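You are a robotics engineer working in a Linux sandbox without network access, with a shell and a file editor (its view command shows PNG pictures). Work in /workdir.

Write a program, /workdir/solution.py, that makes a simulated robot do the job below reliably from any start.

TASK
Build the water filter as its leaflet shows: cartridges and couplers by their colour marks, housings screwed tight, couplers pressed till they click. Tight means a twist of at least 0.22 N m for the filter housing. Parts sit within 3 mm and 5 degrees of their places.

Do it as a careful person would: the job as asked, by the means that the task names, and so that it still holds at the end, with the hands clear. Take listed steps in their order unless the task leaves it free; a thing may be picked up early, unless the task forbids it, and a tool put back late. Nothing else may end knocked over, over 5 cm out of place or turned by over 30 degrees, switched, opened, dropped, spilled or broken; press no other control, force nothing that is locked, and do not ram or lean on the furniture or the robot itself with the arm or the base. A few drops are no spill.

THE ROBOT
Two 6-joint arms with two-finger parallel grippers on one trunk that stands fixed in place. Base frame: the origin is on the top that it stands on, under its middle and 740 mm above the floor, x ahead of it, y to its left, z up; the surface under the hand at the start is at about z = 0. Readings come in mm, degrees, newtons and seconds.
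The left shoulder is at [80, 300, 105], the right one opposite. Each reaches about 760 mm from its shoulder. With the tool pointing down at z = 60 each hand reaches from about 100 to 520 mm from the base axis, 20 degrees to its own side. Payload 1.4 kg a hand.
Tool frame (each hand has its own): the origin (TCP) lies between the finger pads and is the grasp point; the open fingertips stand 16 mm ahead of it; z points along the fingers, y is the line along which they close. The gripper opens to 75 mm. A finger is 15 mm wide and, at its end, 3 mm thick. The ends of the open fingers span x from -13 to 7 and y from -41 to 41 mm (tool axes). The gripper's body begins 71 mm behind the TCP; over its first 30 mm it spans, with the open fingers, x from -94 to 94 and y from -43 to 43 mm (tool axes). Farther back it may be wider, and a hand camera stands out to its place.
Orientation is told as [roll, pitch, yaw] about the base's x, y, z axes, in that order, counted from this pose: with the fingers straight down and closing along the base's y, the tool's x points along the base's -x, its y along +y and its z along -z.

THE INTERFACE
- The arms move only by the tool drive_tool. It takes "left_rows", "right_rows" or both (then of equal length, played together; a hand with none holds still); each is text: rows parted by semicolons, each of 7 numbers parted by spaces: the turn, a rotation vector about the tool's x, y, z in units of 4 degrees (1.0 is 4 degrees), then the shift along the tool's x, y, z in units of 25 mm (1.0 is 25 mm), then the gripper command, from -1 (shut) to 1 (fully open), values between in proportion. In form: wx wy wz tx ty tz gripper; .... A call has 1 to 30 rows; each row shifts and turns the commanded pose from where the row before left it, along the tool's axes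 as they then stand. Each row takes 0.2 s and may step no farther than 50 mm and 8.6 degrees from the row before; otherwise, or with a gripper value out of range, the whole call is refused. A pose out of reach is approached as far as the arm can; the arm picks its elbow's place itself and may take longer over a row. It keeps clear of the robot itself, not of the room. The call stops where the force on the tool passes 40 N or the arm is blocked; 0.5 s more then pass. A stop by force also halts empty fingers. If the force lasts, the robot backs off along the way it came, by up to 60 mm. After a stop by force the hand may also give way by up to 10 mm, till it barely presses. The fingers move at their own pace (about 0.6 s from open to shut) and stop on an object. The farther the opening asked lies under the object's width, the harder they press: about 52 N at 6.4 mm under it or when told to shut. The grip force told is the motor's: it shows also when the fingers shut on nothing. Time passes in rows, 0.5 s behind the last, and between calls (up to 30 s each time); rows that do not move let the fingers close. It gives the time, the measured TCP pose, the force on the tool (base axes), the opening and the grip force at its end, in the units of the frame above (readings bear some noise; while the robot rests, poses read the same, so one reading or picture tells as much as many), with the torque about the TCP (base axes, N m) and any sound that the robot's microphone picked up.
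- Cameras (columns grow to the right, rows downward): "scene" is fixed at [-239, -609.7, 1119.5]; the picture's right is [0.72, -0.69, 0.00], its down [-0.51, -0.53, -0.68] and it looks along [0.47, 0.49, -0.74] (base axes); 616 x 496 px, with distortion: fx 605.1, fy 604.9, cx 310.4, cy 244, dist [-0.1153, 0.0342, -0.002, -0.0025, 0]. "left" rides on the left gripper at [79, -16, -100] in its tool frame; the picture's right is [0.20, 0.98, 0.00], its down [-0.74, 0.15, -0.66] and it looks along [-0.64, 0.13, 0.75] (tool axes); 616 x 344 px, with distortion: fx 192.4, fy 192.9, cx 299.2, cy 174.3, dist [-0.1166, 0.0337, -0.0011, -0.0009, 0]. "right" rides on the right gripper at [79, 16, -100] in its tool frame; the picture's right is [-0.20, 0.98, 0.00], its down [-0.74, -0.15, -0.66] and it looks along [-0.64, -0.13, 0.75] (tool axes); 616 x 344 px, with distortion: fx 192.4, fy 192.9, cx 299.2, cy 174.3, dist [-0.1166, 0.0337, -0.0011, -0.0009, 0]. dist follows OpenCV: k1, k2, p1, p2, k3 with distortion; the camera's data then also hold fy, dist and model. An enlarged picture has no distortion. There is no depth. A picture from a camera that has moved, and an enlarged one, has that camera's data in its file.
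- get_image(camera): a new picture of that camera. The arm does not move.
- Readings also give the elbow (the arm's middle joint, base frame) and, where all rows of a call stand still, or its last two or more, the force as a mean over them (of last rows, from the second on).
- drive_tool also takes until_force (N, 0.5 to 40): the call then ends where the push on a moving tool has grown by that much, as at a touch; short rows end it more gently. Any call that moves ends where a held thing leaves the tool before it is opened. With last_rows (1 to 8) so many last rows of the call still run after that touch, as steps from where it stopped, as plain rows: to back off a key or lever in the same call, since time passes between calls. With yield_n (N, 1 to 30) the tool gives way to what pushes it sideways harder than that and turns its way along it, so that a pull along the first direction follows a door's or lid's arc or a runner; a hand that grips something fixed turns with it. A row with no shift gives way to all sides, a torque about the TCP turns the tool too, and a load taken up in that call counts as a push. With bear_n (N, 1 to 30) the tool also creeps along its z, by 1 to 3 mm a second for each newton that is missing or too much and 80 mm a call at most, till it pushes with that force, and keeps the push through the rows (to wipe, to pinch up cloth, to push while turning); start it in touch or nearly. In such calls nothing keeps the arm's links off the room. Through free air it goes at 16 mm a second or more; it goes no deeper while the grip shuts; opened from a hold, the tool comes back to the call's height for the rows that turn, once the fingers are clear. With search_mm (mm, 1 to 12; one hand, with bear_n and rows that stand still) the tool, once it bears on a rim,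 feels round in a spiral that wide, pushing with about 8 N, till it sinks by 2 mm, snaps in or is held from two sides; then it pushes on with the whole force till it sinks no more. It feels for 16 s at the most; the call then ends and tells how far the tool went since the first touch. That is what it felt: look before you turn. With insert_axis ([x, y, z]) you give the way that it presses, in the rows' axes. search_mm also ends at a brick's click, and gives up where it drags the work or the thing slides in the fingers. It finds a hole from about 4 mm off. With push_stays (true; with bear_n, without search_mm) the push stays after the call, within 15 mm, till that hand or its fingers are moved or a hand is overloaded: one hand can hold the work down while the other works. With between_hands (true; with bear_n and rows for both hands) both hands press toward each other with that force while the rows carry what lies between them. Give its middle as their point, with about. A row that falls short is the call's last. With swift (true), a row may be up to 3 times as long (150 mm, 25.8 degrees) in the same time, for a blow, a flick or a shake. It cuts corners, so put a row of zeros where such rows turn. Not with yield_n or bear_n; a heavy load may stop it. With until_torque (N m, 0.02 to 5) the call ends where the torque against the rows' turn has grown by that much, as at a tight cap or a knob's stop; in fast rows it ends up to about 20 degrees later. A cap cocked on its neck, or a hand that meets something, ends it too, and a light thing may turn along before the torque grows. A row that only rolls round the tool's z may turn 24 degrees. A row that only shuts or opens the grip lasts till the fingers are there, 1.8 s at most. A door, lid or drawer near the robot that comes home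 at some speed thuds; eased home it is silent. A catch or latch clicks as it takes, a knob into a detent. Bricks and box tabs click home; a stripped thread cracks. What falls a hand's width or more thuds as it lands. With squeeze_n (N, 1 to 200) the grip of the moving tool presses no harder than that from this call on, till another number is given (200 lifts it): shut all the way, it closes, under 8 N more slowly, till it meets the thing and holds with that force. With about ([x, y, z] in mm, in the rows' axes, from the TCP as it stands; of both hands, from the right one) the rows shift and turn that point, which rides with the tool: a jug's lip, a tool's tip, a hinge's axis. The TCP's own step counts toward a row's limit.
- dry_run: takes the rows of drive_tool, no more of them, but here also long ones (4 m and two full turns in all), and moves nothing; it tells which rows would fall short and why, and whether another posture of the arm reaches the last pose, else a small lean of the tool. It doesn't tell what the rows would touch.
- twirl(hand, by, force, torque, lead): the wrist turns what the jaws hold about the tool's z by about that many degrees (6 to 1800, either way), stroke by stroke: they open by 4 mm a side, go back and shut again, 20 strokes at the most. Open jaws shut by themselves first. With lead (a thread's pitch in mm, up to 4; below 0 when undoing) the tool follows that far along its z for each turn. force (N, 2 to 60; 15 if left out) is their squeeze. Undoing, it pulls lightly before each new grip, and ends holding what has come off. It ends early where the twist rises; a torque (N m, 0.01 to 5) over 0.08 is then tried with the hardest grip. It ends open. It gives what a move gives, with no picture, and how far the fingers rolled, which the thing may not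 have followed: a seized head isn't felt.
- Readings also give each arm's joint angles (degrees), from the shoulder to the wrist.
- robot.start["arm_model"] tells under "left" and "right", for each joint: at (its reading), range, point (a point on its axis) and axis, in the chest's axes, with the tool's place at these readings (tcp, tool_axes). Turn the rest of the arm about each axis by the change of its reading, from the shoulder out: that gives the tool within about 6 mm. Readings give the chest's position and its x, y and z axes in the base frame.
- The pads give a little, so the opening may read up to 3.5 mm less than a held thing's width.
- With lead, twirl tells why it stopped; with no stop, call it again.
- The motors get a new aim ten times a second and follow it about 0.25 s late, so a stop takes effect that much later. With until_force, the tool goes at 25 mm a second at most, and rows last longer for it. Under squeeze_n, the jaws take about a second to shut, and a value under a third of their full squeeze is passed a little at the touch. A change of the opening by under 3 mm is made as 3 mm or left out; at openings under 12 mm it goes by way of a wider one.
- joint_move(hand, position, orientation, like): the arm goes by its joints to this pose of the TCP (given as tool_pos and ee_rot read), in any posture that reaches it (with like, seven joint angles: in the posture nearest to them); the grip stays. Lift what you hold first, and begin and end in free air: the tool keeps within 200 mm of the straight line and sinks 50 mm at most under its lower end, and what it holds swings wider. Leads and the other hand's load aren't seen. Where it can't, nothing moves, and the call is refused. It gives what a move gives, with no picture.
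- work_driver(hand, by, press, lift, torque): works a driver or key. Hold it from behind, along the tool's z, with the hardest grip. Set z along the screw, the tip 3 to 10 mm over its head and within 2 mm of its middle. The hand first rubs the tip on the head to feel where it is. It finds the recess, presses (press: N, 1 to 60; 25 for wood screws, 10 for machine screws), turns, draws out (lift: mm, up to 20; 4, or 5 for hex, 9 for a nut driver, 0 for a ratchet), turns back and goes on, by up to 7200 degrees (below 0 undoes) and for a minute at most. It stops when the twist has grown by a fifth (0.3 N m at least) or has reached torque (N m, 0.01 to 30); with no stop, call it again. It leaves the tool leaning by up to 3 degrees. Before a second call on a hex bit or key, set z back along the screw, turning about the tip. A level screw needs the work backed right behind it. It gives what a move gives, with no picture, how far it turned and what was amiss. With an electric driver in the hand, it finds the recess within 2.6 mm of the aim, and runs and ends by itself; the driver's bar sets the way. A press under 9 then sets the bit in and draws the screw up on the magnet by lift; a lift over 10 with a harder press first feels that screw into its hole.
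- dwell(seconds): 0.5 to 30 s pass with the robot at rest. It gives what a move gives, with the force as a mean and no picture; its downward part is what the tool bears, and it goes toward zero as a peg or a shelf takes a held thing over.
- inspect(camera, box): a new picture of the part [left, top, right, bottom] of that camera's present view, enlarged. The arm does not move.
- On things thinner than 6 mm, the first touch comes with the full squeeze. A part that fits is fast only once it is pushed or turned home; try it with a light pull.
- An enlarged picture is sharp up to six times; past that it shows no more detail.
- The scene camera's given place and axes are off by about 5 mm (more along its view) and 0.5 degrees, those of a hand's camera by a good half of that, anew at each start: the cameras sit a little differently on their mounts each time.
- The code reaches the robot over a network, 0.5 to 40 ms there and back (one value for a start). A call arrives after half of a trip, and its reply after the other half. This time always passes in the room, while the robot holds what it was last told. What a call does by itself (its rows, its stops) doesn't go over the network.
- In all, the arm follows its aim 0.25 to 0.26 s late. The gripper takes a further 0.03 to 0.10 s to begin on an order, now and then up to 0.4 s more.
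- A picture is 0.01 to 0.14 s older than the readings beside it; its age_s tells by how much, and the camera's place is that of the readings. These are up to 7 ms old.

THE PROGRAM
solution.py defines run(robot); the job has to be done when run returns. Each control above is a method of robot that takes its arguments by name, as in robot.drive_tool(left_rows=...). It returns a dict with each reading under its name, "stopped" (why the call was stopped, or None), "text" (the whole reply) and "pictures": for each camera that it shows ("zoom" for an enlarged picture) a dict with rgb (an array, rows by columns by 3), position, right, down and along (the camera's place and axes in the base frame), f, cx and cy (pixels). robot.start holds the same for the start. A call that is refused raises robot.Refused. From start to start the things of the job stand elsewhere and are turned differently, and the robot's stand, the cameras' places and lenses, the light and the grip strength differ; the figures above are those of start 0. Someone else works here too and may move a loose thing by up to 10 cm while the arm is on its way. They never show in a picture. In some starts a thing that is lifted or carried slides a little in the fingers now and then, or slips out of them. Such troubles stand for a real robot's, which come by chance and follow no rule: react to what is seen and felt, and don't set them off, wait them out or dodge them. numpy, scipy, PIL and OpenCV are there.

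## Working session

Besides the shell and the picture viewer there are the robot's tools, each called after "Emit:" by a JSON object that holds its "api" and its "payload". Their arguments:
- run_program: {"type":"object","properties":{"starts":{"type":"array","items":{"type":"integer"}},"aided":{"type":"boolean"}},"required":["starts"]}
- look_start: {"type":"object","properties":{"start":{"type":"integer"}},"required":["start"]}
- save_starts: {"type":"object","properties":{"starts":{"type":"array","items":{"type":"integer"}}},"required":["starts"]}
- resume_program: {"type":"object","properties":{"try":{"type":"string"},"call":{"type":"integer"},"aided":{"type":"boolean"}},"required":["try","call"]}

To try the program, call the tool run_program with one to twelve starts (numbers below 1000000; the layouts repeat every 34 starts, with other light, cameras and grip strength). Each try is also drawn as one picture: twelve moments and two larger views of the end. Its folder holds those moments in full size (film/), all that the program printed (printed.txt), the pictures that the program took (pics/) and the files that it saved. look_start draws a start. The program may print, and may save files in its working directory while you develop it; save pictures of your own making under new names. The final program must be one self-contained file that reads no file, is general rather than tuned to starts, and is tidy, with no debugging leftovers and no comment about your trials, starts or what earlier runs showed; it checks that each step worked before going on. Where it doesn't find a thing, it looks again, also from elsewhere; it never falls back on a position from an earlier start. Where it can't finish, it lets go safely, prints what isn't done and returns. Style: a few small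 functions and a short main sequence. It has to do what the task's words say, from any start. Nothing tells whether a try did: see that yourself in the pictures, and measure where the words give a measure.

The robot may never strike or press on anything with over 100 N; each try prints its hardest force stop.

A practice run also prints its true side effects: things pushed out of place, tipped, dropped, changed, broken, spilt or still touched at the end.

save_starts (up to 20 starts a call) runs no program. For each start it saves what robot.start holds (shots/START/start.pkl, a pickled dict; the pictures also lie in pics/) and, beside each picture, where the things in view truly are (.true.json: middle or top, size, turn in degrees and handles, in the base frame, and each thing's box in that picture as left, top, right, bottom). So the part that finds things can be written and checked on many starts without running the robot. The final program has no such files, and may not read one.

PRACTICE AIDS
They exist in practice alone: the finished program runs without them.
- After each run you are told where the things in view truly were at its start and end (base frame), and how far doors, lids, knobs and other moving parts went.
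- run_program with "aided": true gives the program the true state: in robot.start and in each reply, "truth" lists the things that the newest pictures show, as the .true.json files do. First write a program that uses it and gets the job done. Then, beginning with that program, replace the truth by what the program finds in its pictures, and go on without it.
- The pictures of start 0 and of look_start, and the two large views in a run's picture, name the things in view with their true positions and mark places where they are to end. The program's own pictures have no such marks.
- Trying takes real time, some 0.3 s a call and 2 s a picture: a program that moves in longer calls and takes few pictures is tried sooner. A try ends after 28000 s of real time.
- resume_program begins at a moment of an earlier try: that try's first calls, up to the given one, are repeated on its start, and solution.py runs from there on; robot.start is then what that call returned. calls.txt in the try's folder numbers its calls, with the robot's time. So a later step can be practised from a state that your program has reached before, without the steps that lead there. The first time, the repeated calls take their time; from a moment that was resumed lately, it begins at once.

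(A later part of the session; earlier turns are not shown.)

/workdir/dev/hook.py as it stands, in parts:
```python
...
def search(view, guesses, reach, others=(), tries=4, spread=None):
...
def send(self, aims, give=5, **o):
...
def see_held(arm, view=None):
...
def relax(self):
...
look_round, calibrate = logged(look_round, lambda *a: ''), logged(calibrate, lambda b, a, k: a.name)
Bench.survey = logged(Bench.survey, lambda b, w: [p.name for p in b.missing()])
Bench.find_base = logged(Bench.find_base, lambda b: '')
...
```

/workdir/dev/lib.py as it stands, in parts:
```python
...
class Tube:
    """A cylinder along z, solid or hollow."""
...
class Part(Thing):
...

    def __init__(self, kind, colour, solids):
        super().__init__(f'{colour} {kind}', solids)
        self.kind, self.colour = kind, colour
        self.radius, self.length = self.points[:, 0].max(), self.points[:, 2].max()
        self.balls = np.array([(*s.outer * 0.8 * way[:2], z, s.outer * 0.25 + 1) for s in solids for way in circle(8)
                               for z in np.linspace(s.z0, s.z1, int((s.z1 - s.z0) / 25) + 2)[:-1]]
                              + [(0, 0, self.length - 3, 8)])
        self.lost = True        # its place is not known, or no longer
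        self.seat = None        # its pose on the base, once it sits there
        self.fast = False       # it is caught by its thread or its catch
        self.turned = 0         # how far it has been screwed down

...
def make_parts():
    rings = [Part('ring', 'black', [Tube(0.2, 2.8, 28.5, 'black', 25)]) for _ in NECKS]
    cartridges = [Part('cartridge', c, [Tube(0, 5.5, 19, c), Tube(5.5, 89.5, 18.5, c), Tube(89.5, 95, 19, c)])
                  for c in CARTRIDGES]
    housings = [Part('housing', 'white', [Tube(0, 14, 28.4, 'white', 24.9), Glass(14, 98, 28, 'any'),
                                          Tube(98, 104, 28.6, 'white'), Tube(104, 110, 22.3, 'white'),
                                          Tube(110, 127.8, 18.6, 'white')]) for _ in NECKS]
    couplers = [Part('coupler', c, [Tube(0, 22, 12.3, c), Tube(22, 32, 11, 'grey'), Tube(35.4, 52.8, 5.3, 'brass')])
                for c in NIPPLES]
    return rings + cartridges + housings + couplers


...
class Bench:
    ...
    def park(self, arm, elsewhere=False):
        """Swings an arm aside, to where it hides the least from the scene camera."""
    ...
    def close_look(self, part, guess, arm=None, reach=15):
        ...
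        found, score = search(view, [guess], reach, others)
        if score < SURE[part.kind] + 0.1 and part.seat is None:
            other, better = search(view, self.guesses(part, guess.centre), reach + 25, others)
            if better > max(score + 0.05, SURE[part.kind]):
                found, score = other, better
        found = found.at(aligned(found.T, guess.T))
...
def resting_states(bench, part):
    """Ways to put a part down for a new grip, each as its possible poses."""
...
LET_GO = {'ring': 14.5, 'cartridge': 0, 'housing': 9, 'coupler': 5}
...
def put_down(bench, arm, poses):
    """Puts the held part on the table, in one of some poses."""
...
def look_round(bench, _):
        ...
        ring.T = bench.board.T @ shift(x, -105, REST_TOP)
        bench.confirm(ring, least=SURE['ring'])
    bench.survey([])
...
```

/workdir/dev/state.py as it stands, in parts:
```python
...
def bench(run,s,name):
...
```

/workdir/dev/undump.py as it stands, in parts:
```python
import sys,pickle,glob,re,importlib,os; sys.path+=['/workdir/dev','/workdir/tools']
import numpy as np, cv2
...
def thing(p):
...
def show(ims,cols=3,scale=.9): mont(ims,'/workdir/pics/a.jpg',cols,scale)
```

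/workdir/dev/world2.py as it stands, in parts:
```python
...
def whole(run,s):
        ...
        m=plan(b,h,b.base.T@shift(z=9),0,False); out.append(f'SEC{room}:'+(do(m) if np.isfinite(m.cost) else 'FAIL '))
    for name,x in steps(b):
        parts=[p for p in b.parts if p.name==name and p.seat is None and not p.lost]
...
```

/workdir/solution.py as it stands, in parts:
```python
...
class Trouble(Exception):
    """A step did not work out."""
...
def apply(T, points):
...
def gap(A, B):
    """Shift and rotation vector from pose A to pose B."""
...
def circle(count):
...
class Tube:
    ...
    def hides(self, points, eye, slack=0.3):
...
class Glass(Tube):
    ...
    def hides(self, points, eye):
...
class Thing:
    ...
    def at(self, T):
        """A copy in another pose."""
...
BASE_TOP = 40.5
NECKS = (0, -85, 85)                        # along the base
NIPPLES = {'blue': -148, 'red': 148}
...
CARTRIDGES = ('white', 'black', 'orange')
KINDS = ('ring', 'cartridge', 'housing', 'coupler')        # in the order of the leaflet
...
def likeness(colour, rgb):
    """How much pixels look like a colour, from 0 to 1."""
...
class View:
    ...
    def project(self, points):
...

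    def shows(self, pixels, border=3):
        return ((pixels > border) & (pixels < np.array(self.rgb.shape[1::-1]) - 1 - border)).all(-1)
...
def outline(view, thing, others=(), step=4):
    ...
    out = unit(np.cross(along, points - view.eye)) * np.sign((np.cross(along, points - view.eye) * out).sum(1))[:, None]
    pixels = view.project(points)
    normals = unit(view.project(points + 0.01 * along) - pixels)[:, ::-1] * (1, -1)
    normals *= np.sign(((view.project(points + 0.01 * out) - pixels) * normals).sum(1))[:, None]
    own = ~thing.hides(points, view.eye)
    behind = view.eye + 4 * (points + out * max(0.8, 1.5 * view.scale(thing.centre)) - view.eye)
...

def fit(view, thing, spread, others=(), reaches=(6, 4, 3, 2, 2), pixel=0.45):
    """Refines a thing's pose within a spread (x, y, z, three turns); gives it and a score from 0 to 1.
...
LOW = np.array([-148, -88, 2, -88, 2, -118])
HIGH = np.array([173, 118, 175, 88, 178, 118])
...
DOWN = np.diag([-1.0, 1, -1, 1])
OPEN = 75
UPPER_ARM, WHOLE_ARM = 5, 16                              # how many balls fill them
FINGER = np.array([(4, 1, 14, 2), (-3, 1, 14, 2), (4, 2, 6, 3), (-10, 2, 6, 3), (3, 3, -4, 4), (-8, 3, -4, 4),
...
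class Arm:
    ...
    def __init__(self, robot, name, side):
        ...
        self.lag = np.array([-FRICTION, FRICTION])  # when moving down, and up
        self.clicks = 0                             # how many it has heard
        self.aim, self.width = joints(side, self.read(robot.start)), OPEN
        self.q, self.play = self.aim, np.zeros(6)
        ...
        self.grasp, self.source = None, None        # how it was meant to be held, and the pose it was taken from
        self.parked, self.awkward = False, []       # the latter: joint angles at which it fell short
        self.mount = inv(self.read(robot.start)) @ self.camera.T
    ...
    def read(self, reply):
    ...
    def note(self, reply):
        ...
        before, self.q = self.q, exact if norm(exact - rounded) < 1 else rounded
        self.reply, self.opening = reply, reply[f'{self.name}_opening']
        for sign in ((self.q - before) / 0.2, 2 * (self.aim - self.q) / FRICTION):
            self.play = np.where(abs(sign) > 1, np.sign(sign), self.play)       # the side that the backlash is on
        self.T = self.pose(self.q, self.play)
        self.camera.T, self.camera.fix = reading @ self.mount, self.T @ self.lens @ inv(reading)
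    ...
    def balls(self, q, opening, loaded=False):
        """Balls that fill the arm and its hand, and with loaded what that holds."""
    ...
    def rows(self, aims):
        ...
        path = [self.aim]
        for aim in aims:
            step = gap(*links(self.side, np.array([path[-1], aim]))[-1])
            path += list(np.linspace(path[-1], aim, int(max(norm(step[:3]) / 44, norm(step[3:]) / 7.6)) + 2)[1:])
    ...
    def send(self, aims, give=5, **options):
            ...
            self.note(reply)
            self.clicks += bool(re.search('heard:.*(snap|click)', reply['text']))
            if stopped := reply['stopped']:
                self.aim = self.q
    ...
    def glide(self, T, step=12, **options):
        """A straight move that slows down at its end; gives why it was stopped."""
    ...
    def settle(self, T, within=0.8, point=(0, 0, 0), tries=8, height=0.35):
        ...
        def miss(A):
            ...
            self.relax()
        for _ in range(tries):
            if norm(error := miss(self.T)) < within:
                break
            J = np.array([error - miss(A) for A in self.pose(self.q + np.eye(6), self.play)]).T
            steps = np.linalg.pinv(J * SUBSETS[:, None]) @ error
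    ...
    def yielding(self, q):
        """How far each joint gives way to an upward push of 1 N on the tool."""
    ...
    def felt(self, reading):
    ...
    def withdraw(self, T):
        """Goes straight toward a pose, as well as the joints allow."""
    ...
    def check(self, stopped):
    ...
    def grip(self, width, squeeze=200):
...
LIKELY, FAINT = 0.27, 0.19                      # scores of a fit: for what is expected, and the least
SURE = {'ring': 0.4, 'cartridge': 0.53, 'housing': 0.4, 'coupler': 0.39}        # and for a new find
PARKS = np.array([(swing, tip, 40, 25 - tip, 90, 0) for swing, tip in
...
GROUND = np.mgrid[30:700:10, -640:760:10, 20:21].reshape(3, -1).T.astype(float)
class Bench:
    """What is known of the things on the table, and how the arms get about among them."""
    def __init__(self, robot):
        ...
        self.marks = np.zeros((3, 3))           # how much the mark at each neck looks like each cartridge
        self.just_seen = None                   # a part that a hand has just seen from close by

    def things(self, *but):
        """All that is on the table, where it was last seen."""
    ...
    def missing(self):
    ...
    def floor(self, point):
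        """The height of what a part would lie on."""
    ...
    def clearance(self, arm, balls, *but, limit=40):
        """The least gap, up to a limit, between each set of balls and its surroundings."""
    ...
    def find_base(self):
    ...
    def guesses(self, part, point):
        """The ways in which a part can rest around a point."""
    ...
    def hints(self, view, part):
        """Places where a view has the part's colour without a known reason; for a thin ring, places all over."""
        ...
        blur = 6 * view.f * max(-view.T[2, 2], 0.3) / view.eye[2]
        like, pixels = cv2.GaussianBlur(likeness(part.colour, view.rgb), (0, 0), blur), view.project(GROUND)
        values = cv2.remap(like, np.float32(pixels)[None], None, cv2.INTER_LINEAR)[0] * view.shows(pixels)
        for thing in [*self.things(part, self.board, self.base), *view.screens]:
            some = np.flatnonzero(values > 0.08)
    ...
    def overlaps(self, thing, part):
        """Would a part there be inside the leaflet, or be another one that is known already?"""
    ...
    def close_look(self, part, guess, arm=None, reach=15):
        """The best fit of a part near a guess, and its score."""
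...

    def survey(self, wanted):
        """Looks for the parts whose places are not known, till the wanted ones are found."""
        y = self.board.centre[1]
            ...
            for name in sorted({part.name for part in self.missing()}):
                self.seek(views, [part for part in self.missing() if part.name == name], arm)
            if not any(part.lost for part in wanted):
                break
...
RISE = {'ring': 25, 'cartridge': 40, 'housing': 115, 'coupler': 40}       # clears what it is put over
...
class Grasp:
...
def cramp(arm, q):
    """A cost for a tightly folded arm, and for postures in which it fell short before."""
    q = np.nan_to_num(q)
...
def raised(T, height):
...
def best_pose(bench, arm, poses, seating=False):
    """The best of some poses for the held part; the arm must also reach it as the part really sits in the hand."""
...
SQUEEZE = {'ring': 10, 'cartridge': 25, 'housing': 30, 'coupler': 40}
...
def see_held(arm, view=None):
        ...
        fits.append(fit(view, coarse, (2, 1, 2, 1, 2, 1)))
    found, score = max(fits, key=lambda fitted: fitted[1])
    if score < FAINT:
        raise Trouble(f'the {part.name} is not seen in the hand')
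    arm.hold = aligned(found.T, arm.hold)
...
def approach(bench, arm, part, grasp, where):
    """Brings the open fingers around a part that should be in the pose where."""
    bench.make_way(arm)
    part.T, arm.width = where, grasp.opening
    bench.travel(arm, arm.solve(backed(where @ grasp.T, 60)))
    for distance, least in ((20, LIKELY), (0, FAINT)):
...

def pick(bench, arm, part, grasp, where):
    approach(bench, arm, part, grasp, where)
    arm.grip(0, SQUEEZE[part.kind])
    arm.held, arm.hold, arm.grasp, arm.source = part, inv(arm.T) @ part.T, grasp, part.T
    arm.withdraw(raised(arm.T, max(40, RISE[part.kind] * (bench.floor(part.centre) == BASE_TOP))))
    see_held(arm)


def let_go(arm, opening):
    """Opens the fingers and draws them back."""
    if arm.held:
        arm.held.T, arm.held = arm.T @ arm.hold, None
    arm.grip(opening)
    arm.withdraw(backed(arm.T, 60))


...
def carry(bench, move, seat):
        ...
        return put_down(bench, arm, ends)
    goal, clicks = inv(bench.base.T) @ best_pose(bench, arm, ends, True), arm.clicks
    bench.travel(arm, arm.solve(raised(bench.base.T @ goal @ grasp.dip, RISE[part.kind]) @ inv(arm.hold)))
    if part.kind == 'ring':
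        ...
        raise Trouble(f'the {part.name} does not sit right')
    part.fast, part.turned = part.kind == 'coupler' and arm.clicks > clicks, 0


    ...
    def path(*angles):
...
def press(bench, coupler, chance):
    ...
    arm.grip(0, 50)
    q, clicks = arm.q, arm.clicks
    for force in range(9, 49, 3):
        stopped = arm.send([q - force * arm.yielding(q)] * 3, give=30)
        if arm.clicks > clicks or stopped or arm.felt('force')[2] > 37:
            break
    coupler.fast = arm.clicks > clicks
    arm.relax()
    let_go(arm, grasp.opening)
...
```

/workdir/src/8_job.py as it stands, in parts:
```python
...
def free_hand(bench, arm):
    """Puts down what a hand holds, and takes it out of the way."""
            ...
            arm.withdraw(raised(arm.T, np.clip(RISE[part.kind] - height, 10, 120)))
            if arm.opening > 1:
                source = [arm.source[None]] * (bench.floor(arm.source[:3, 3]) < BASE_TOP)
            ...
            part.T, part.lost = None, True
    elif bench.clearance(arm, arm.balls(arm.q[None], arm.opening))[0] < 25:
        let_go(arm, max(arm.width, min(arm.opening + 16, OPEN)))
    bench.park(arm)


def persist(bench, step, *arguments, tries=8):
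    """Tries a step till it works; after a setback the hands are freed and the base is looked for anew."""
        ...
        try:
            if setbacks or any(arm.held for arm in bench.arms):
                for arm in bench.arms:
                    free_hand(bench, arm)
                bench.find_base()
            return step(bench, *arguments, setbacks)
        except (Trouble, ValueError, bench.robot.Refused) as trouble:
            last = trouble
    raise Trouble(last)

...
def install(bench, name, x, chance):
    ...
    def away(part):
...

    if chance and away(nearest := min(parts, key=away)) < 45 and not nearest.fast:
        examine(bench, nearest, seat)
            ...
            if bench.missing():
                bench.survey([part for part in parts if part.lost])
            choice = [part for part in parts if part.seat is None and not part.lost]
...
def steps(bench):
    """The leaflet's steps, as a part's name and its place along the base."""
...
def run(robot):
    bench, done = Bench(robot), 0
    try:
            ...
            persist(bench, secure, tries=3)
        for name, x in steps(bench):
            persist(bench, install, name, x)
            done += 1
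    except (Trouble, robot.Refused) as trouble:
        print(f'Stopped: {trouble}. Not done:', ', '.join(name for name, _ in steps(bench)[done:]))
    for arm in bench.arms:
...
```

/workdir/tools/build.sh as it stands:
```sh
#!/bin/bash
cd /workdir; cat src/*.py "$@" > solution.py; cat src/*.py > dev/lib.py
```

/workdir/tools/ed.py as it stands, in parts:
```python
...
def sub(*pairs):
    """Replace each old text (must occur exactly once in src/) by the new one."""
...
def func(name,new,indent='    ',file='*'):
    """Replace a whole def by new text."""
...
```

View /workdir/pics/a.jpg

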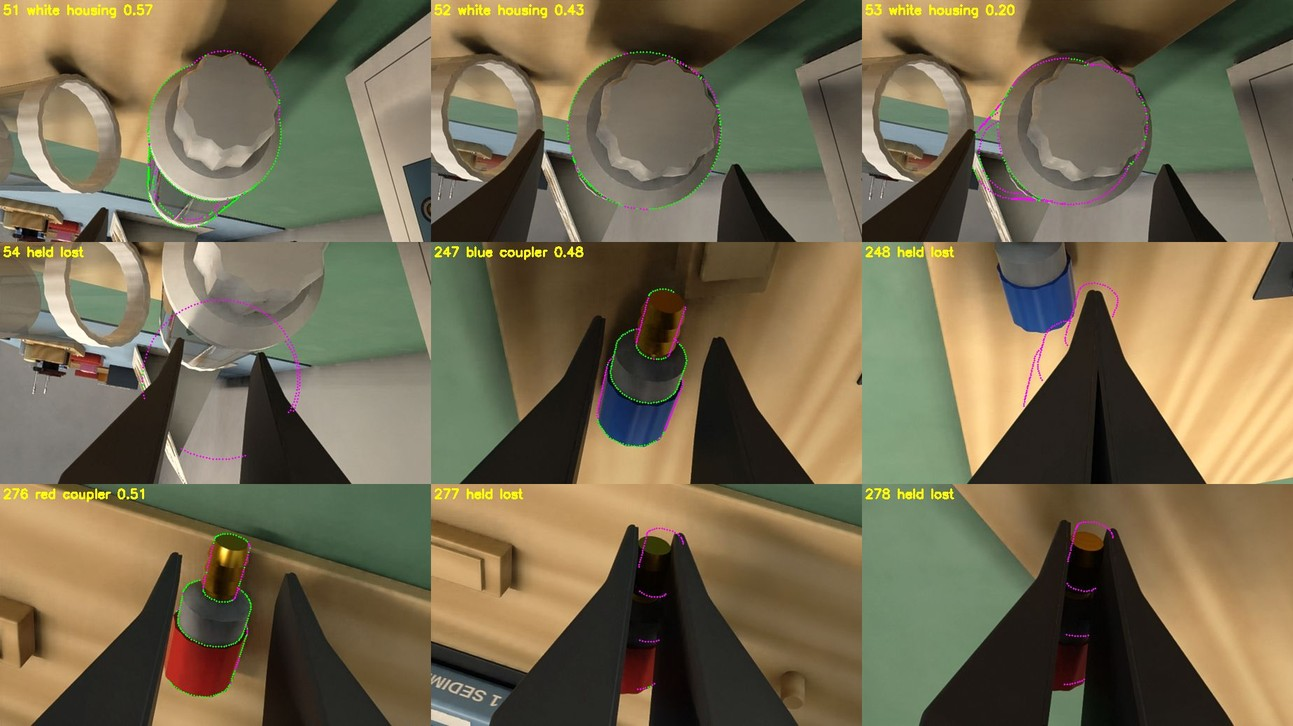

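```bash
cd /workdir && rm -rf src_old1 && cp -r src src_old4 && cat > /tmp/e1.py <<'EOF'
import sys; sys.path.insert(0,'/workdir/tools')
from ed import *
# A. clicks
sub("""        self.clicks = 0                             # how many it has heard
""","""        self.work = None                            # the part that the hand went to last
""",
"""            self.clicks += bool(re.search('heard:.*(snap|click)', reply['text']))
""","",
"""        self.reply, self.opening = reply, reply[f'{self.name}_opening']
""","""        self.reply, self.opening = reply, reply[f'{self.name}_opening']
        if self.work and self.work.kind == 'coupler' and re.search('heard:.*(snap|click)', reply['text']):
            self.work.fast = True
""",
"""    part.T, arm.width = where, grasp.opening
    bench.travel""","""    part.T, arm.work, arm.width = where, part, grasp.opening
    bench.travel""",
"""    goal, clicks = inv(bench.base.T) @ best_pose(bench, arm, ends, True), arm.clicks
""","""    goal = inv(bench.base.T) @ best_pose(bench, arm, ends, True)
""",
"""    part.fast, part.turned = part.kind == 'coupler' and arm.clicks > clicks, 0
""","",
"""    q, clicks = arm.q, arm.clicks
    for force in range(9, 49, 3):
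        stopped = arm.send([q - force * arm.yielding(q)] * 3, give=30)
        if arm.clicks > clicks or stopped or arm.felt('force')[2] > 37:
            break
    coupler.fast = arm.clicks > clicks
""","""    q = arm.q
    for force in range(9, 49, 3):
        if coupler.fast or arm.felt('force')[2] > 37 or arm.send([q - force * arm.yielding(q)] * 3, give=30):
            break
""",
"if chance and away(nearest := min(parts, key=away)) < 45 and not nearest.fast:",
"if chance and away(nearest := min(parts, key=away)) < 45 and (nearest.seat is None or not nearest.fast):",
# B. limits
"""        for aim in aims:
            step = gap(""","""        for aim in np.clip(aims, LOW, HIGH):
            step = gap(""")
func('pick','''
def pick(bench, arm, part, grasp, where):
    """Grips a part and lifts it."""
    approach(bench, arm, part, grasp, where)
    arm.grip(0, SQUEEZE[part.kind])
    arm.held, arm.hold, arm.grasp, arm.source = part, inv(arm.T) @ part.T, grasp, part.T
    part.fast, part.turned, posture = False, 0, arm.q
    arm.withdraw(raised(arm.T, max(40, RISE[part.kind] * (bench.floor(part.centre) == BASE_TOP))))
    try:
        see_held(arm)
    except Trouble:
        if arm.opening < EMPTY or abs(arm.opening - grasp.width) > 4:       # else the fingers only hide it
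            arm.awkward.append(posture)
            raise
''',indent='')
sub("""    found, score = max(fits, key=lambda fitted: fitted[1])
    if score < FAINT:
        raise Trouble(f'the {part.name} is not seen in the hand')""","""    found, score = max(fits, key=lambda fitted: fitted[1])
    if score < FAINT or arm.opening < EMPTY:
        raise Trouble(f'the {part.name} is not seen in the hand')""",
"OPEN = 75\n","OPEN, EMPTY = 75, 1.5                                     # openings of the fingers\n",
"if arm.opening > 1:","if arm.opening > EMPTY and not part.fast:",
"        self.parked, self.awkward = False, []       # the latter: joint angles at which it fell short",
"        self.parked, self.awkward = False, []       # the latter: joint angles at which something went wrong",
'"""A cost for a tightly folded arm, and for postures in which it fell short before."""','"""A cost for a tightly folded arm, and for postures in which something went wrong before."""')
# D. settle
sub("""        for _ in range(tries):
            if norm(error := miss(self.T)) < within:
                break
""","""        lag, least = self.lag.copy(), np.inf
        for _ in range(tries):
            if (least := min(least, norm(error := miss(self.T)))) < within:
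                break
            if norm(error) > least + 4:         # it touches something, which spoils the joints' lags
                self.lag = lag
                self.check(self.glide(T))
                self.relax()
                break
""")
# E. dark cartridge
sub('''def fit(view, thing, spread''','''def filling(view, part):
    """How much a part's body has its colour in a view, from 0 to 1."""
    body = max(part.solids, key=lambda solid: solid.z1 - solid.z0)
    points = np.vstack([body.outer / 2 * circle(6) + (0, 0, z) for z in np.linspace(body.z0, body.z1, 8)[1:-1]])
    return likeness(body.colour, view.sample(apply(part.T, points))).mean()


def fit(view, thing, spread''',
'''    def shows(self, pixels, border=3):''','''    def sample(self, points, picture=None):
        """What the view, or a picture made from it, has at some points."""
        pixels = np.float32(self.project(points))[None]
        return cv2.remap(self.rgb if picture is None else picture, pixels, None, cv2.INTER_LINEAR)[0]

    def shows(self, pixels, border=3):''',
"""        pixels = view.project(points)
        rgb = cv2.remap(cv2.blur(view.rgb, (3, 3)), np.float32(pixels)[None], None, cv2.INTER_LINEAR)[0]
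        seen = view.shows(pixels) & ~np.any([t.hides(points, view.eye) for t in (self.base.at(T), *view.screens)], axis=0)
""","""        rgb = view.sample(points, cv2.blur(view.rgb, (3, 3)))
        hidden = np.any([thing.hides(points, view.eye) for thing in (self.base.at(T), *view.screens)], axis=0)
        seen = view.shows(view.project(points)) & ~hidden
""",
"""        like, pixels = cv2.GaussianBlur(likeness(part.colour, view.rgb), (0, 0), blur), view.project(GROUND)
        values = cv2.remap(like, np.float32(pixels)[None], None, cv2.INTER_LINEAR)[0] * view.shows(pixels)
""","""        like = cv2.GaussianBlur(likeness(part.colour, view.rgb), (0, 0), blur)
        values = view.sample(GROUND, like) * view.shows(view.project(GROUND))
""")
func('seek','''
    def seek(self, views, parts, arm, sure):
        """Looks for parts of one kind and colour all over some views; a find needs a score over sure."""
        part, fits, close = parts[0], [], []
        for view in views:
            for point in self.hints(view, part):
                found, score = search(view, self.guesses(part, point), part.length / 2 + 35, self.things(), 3)
                if score > sure / 2 and (part.kind != 'cartridge' or filling(view, found) > 0.25):
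                    fits.append((found, score))
        for found, _ in sorted(fits, key=lambda fitted: -fitted[1]):
            fresh = all(norm(found.centre - other.centre) > 15 for other, _ in close) and not self.overlaps(found, part)
            if fresh and len(close) < len(parts) + 2:
                close.append(self.close_look(part, found, arm))
        for found, score in sorted(close, key=lambda fitted: -fitted[1]):
            if parts and score > sure and not self.overlaps(found, parts[0]):
                part = parts.pop(0)
                part.T, part.lost = found.T, False
''')
sub('''    def survey(self, wanted):
        """Looks for the parts whose places are not known, till the wanted ones are found."""''',
'''    def survey(self, wanted, setbacks=0):
        """Looks for the parts whose places are not known, till the wanted ones are found.

        The longer these have been sought, the fainter they may show."""''',
"""                self.seek(views, [part for part in self.missing() if part.name == name], arm)
""","""                parts = [part for part in self.missing() if part.name == name]
                ease = 0.07 * min(setbacks, 4) * (parts[0] in wanted)
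                self.seek(views, parts, arm, SURE[parts[0].kind] * (1 - ease))
""",
"bench.survey([part for part in parts if part.lost])","bench.survey([part for part in parts if part.lost], chance)",
"'cartridge': 0.53,","'cartridge': 0.49,")
# F. order, recovery
sub("""    elif bench.clearance(arm, arm.balls(arm.q[None], arm.opening))[0] < 25:
        let_go(arm, max(arm.width, min(arm.opening + 16, OPEN)))
""","""    elif bench.clearance(arm, arm.balls(arm.q[None], arm.opening))[0] < 25:
        with contextlib.suppress(Trouble):
            let_go(arm, max(arm.width, min(arm.opening + 16, OPEN)))
""",
"""            if setbacks or any(arm.held for arm in bench.arms):
                for arm in bench.arms:
                    free_hand(bench, arm)
                bench.find_base()
            return step(bench, *arguments, setbacks)
        except (Trouble, ValueError, bench.robot.Refused) as trouble:
            last = trouble
""","""            if bench.upset:
                for arm in bench.arms:
                    free_hand(bench, arm)
                if bench.base.T is not None:
                    bench.find_base()
                bench.upset = False
            return step(bench, *arguments, setbacks)
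        except (Trouble, ValueError, bench.robot.Refused) as trouble:
            last, bench.upset = trouble, True
""",
"""        self.just_seen = None                   # a part that a hand has just seen from close by
""","""        self.just_seen = None                   # a part that a hand has just seen from close by
        self.upset = False                      # something has gone wrong, and the hands are not yet clear
""")
func('steps','''
def jobs_of(bench):
    """What the leaflet asks for, in its order: a part's name and its place along the base."""
    colours = max(itertools.permutations(range(3)), key=lambda order: bench.marks[range(3), order].sum())
    return ([('black ring', x) for x in NECKS] + [(f'{CARTRIDGES[c]} cartridge', x) for c, x in zip(colours, NECKS)]
            + [('white housing', x) for x in NECKS] + [(f'{colour} coupler', x) for colour, x in NIPPLES.items()])


def work_off(bench, kind, done):
    """One step of the leaflet: all parts of a kind. A job that fails is tried again after the others."""
    for _ in range(3):
        for name, x in jobs_of(bench):
            if name.endswith(kind) and (name, x) not in done:
                try:
                    persist(bench, install, name, x, tries=6)
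                    done.add((name, x))
                except Trouble as trouble:
                    last = trouble
    if any(job[0].endswith(kind) for job in set(jobs_of(bench)) - done):
        raise last
''',indent='')
sub("bench, done = Bench(robot), 0","bench, done = Bench(robot), set()",
"""        for name, x in steps(bench):
            persist(bench, install, name, x)
            done += 1
""","""        for kind in KINDS:
            work_off(bench, kind, done)
""",
"', '.join(name for name, _ in steps(bench)[done:]))","', '.join(job[0] for job in jobs_of(bench) if job not in done))")
EOF
python3 /tmp/e1.py && sed -i 's/Bench.survey = logged(Bench.survey, lambda b, w: /Bench.survey = logged(Bench.survey, lambda b, w, k=0: /' dev/hook.py && sed -i 's/in steps(b)/in jobs_of(b)/' dev/world2.py && tools/build.sh dev/hook.py && python3 -c "
import ast;ast.parse(open('solution.py').read())" && grep -n "clicks" src/*.py dev/hook.py; sed -n '/^def free_hand/,/^def look_round/p' src/8_job.py
```

```text
src/7_moves.py:238:    """Pushes a coupler down, harder and harder, till it clicks."""
def free_hand(bench, arm):
    """Puts down what a hand holds, and takes it out of the way."""
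    if arm.parked:
        return
    arm.relax()
    if part := arm.held:
        with contextlib.suppress(Trouble):
            height = (arm.T @ arm.hold)[2, 3] - BASE_TOP - LET_GO[part.kind]
            arm.withdraw(raised(arm.T, np.clip(RISE[part.kind] - height, 10, 120)))
            if arm.opening > EMPTY and not part.fast:
                source = [arm.source[None]] * (bench.floor(arm.source[:3, 3]) < BASE_TOP)
                put_down(bench, arm, np.vstack(source + resting_states(bench, part)))
        if arm.held:
            let_go(arm, arm.grasp.opening)
            part.T, part.lost = None, True
    elif bench.clearance(arm, arm.balls(arm.q[None], arm.opening))[0] < 25:
        with contextlib.suppress(Trouble):
            let_go(arm, max(arm.width, min(arm.opening + 16, OPEN)))
    bench.park(arm)



def persist(bench, step, *arguments, tries=8):
    """Tries a step till it works; after a setback the hands are freed and the base is looked for anew."""
    for setbacks in range(tries):
        try:
            if bench.upset:
                for arm in bench.arms:
                    free_hand(bench, arm)
                if bench.base.T is not None:
                    bench.find_base()
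                bench.upset = False
            return step(bench, *arguments, setbacks)
        except (Trouble, ValueError, bench.robot.Refused) as trouble:
            last, bench.upset = trouble, True
    raise Trouble(last)


def look_round(bench, _):
```

```bash
cd /workdir && cat > /tmp/e2.py <<'EOF'
import sys,re; sys.path.insert(0,'/workdir/tools')
from ed import *
func('free_hand','''
def free_hand(bench, arm):
    """Puts down what a hand holds, and takes it out of the way."""
    if arm.parked:
        return
    arm.relax()
    if (part := arm.held) and not part.fast:
        with contextlib.suppress(Trouble):
            height = (arm.T @ arm.hold)[2, 3] - BASE_TOP - LET_GO[part.kind]
            arm.withdraw(raised(arm.T, np.clip(RISE[part.kind] - height, 10, 120)))
            if arm.opening > EMPTY:
                source = [arm.source[None]] * (bench.floor(arm.source[:3, 3]) < BASE_TOP)
                put_down(bench, arm, np.vstack(source + resting_states(bench, part)))
        if arm.held:
            arm.held, part.T, part.lost = None, None, True
            let_go(arm, arm.grasp.opening)
    elif part or bench.clearance(arm, arm.balls(arm.q[None], arm.opening))[0] < 25:
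        with contextlib.suppress(Trouble):
            let_go(arm, max(arm.width, min(arm.opening + 16, OPEN)))
    bench.park(arm)
''',indent='')
sub("""SURE = {'ring': 0.4, 'cartridge': 0.49, 'housing': 0.4, 'coupler': 0.39}        # and for a new find
""","",
"def __init__(self, kind, colour, solids):","def __init__(self, kind, colour, solids, sure=0.4):",
"        self.kind, self.colour = kind, colour\n","        self.kind, self.colour = kind, colour\n        self.sure = sure        # the score from which a new find counts\n",
"""Tube(89.5, 95, 19, c)])
                  for c in CARTRIDGES]""","""Tube(89.5, 95, 19, c)],
                       0.47 if c == 'black' else 0.53) for c in CARTRIDGES]""",
"if score < SURE[part.kind] + 0.1 and","if score < part.sure + 0.1 and",
"max(score + 0.05, SURE[part.kind])","max(score + 0.05, part.sure)",
"SURE[parts[0].kind] * (1 - ease)","parts[0].sure * (1 - ease)",
"least=SURE['ring']","least=ring.sure")
EOF
python3 /tmp/e2.py && grep -n SURE src/*.py; tools/build.sh dev/hook.py
```

```text
(no output)
```

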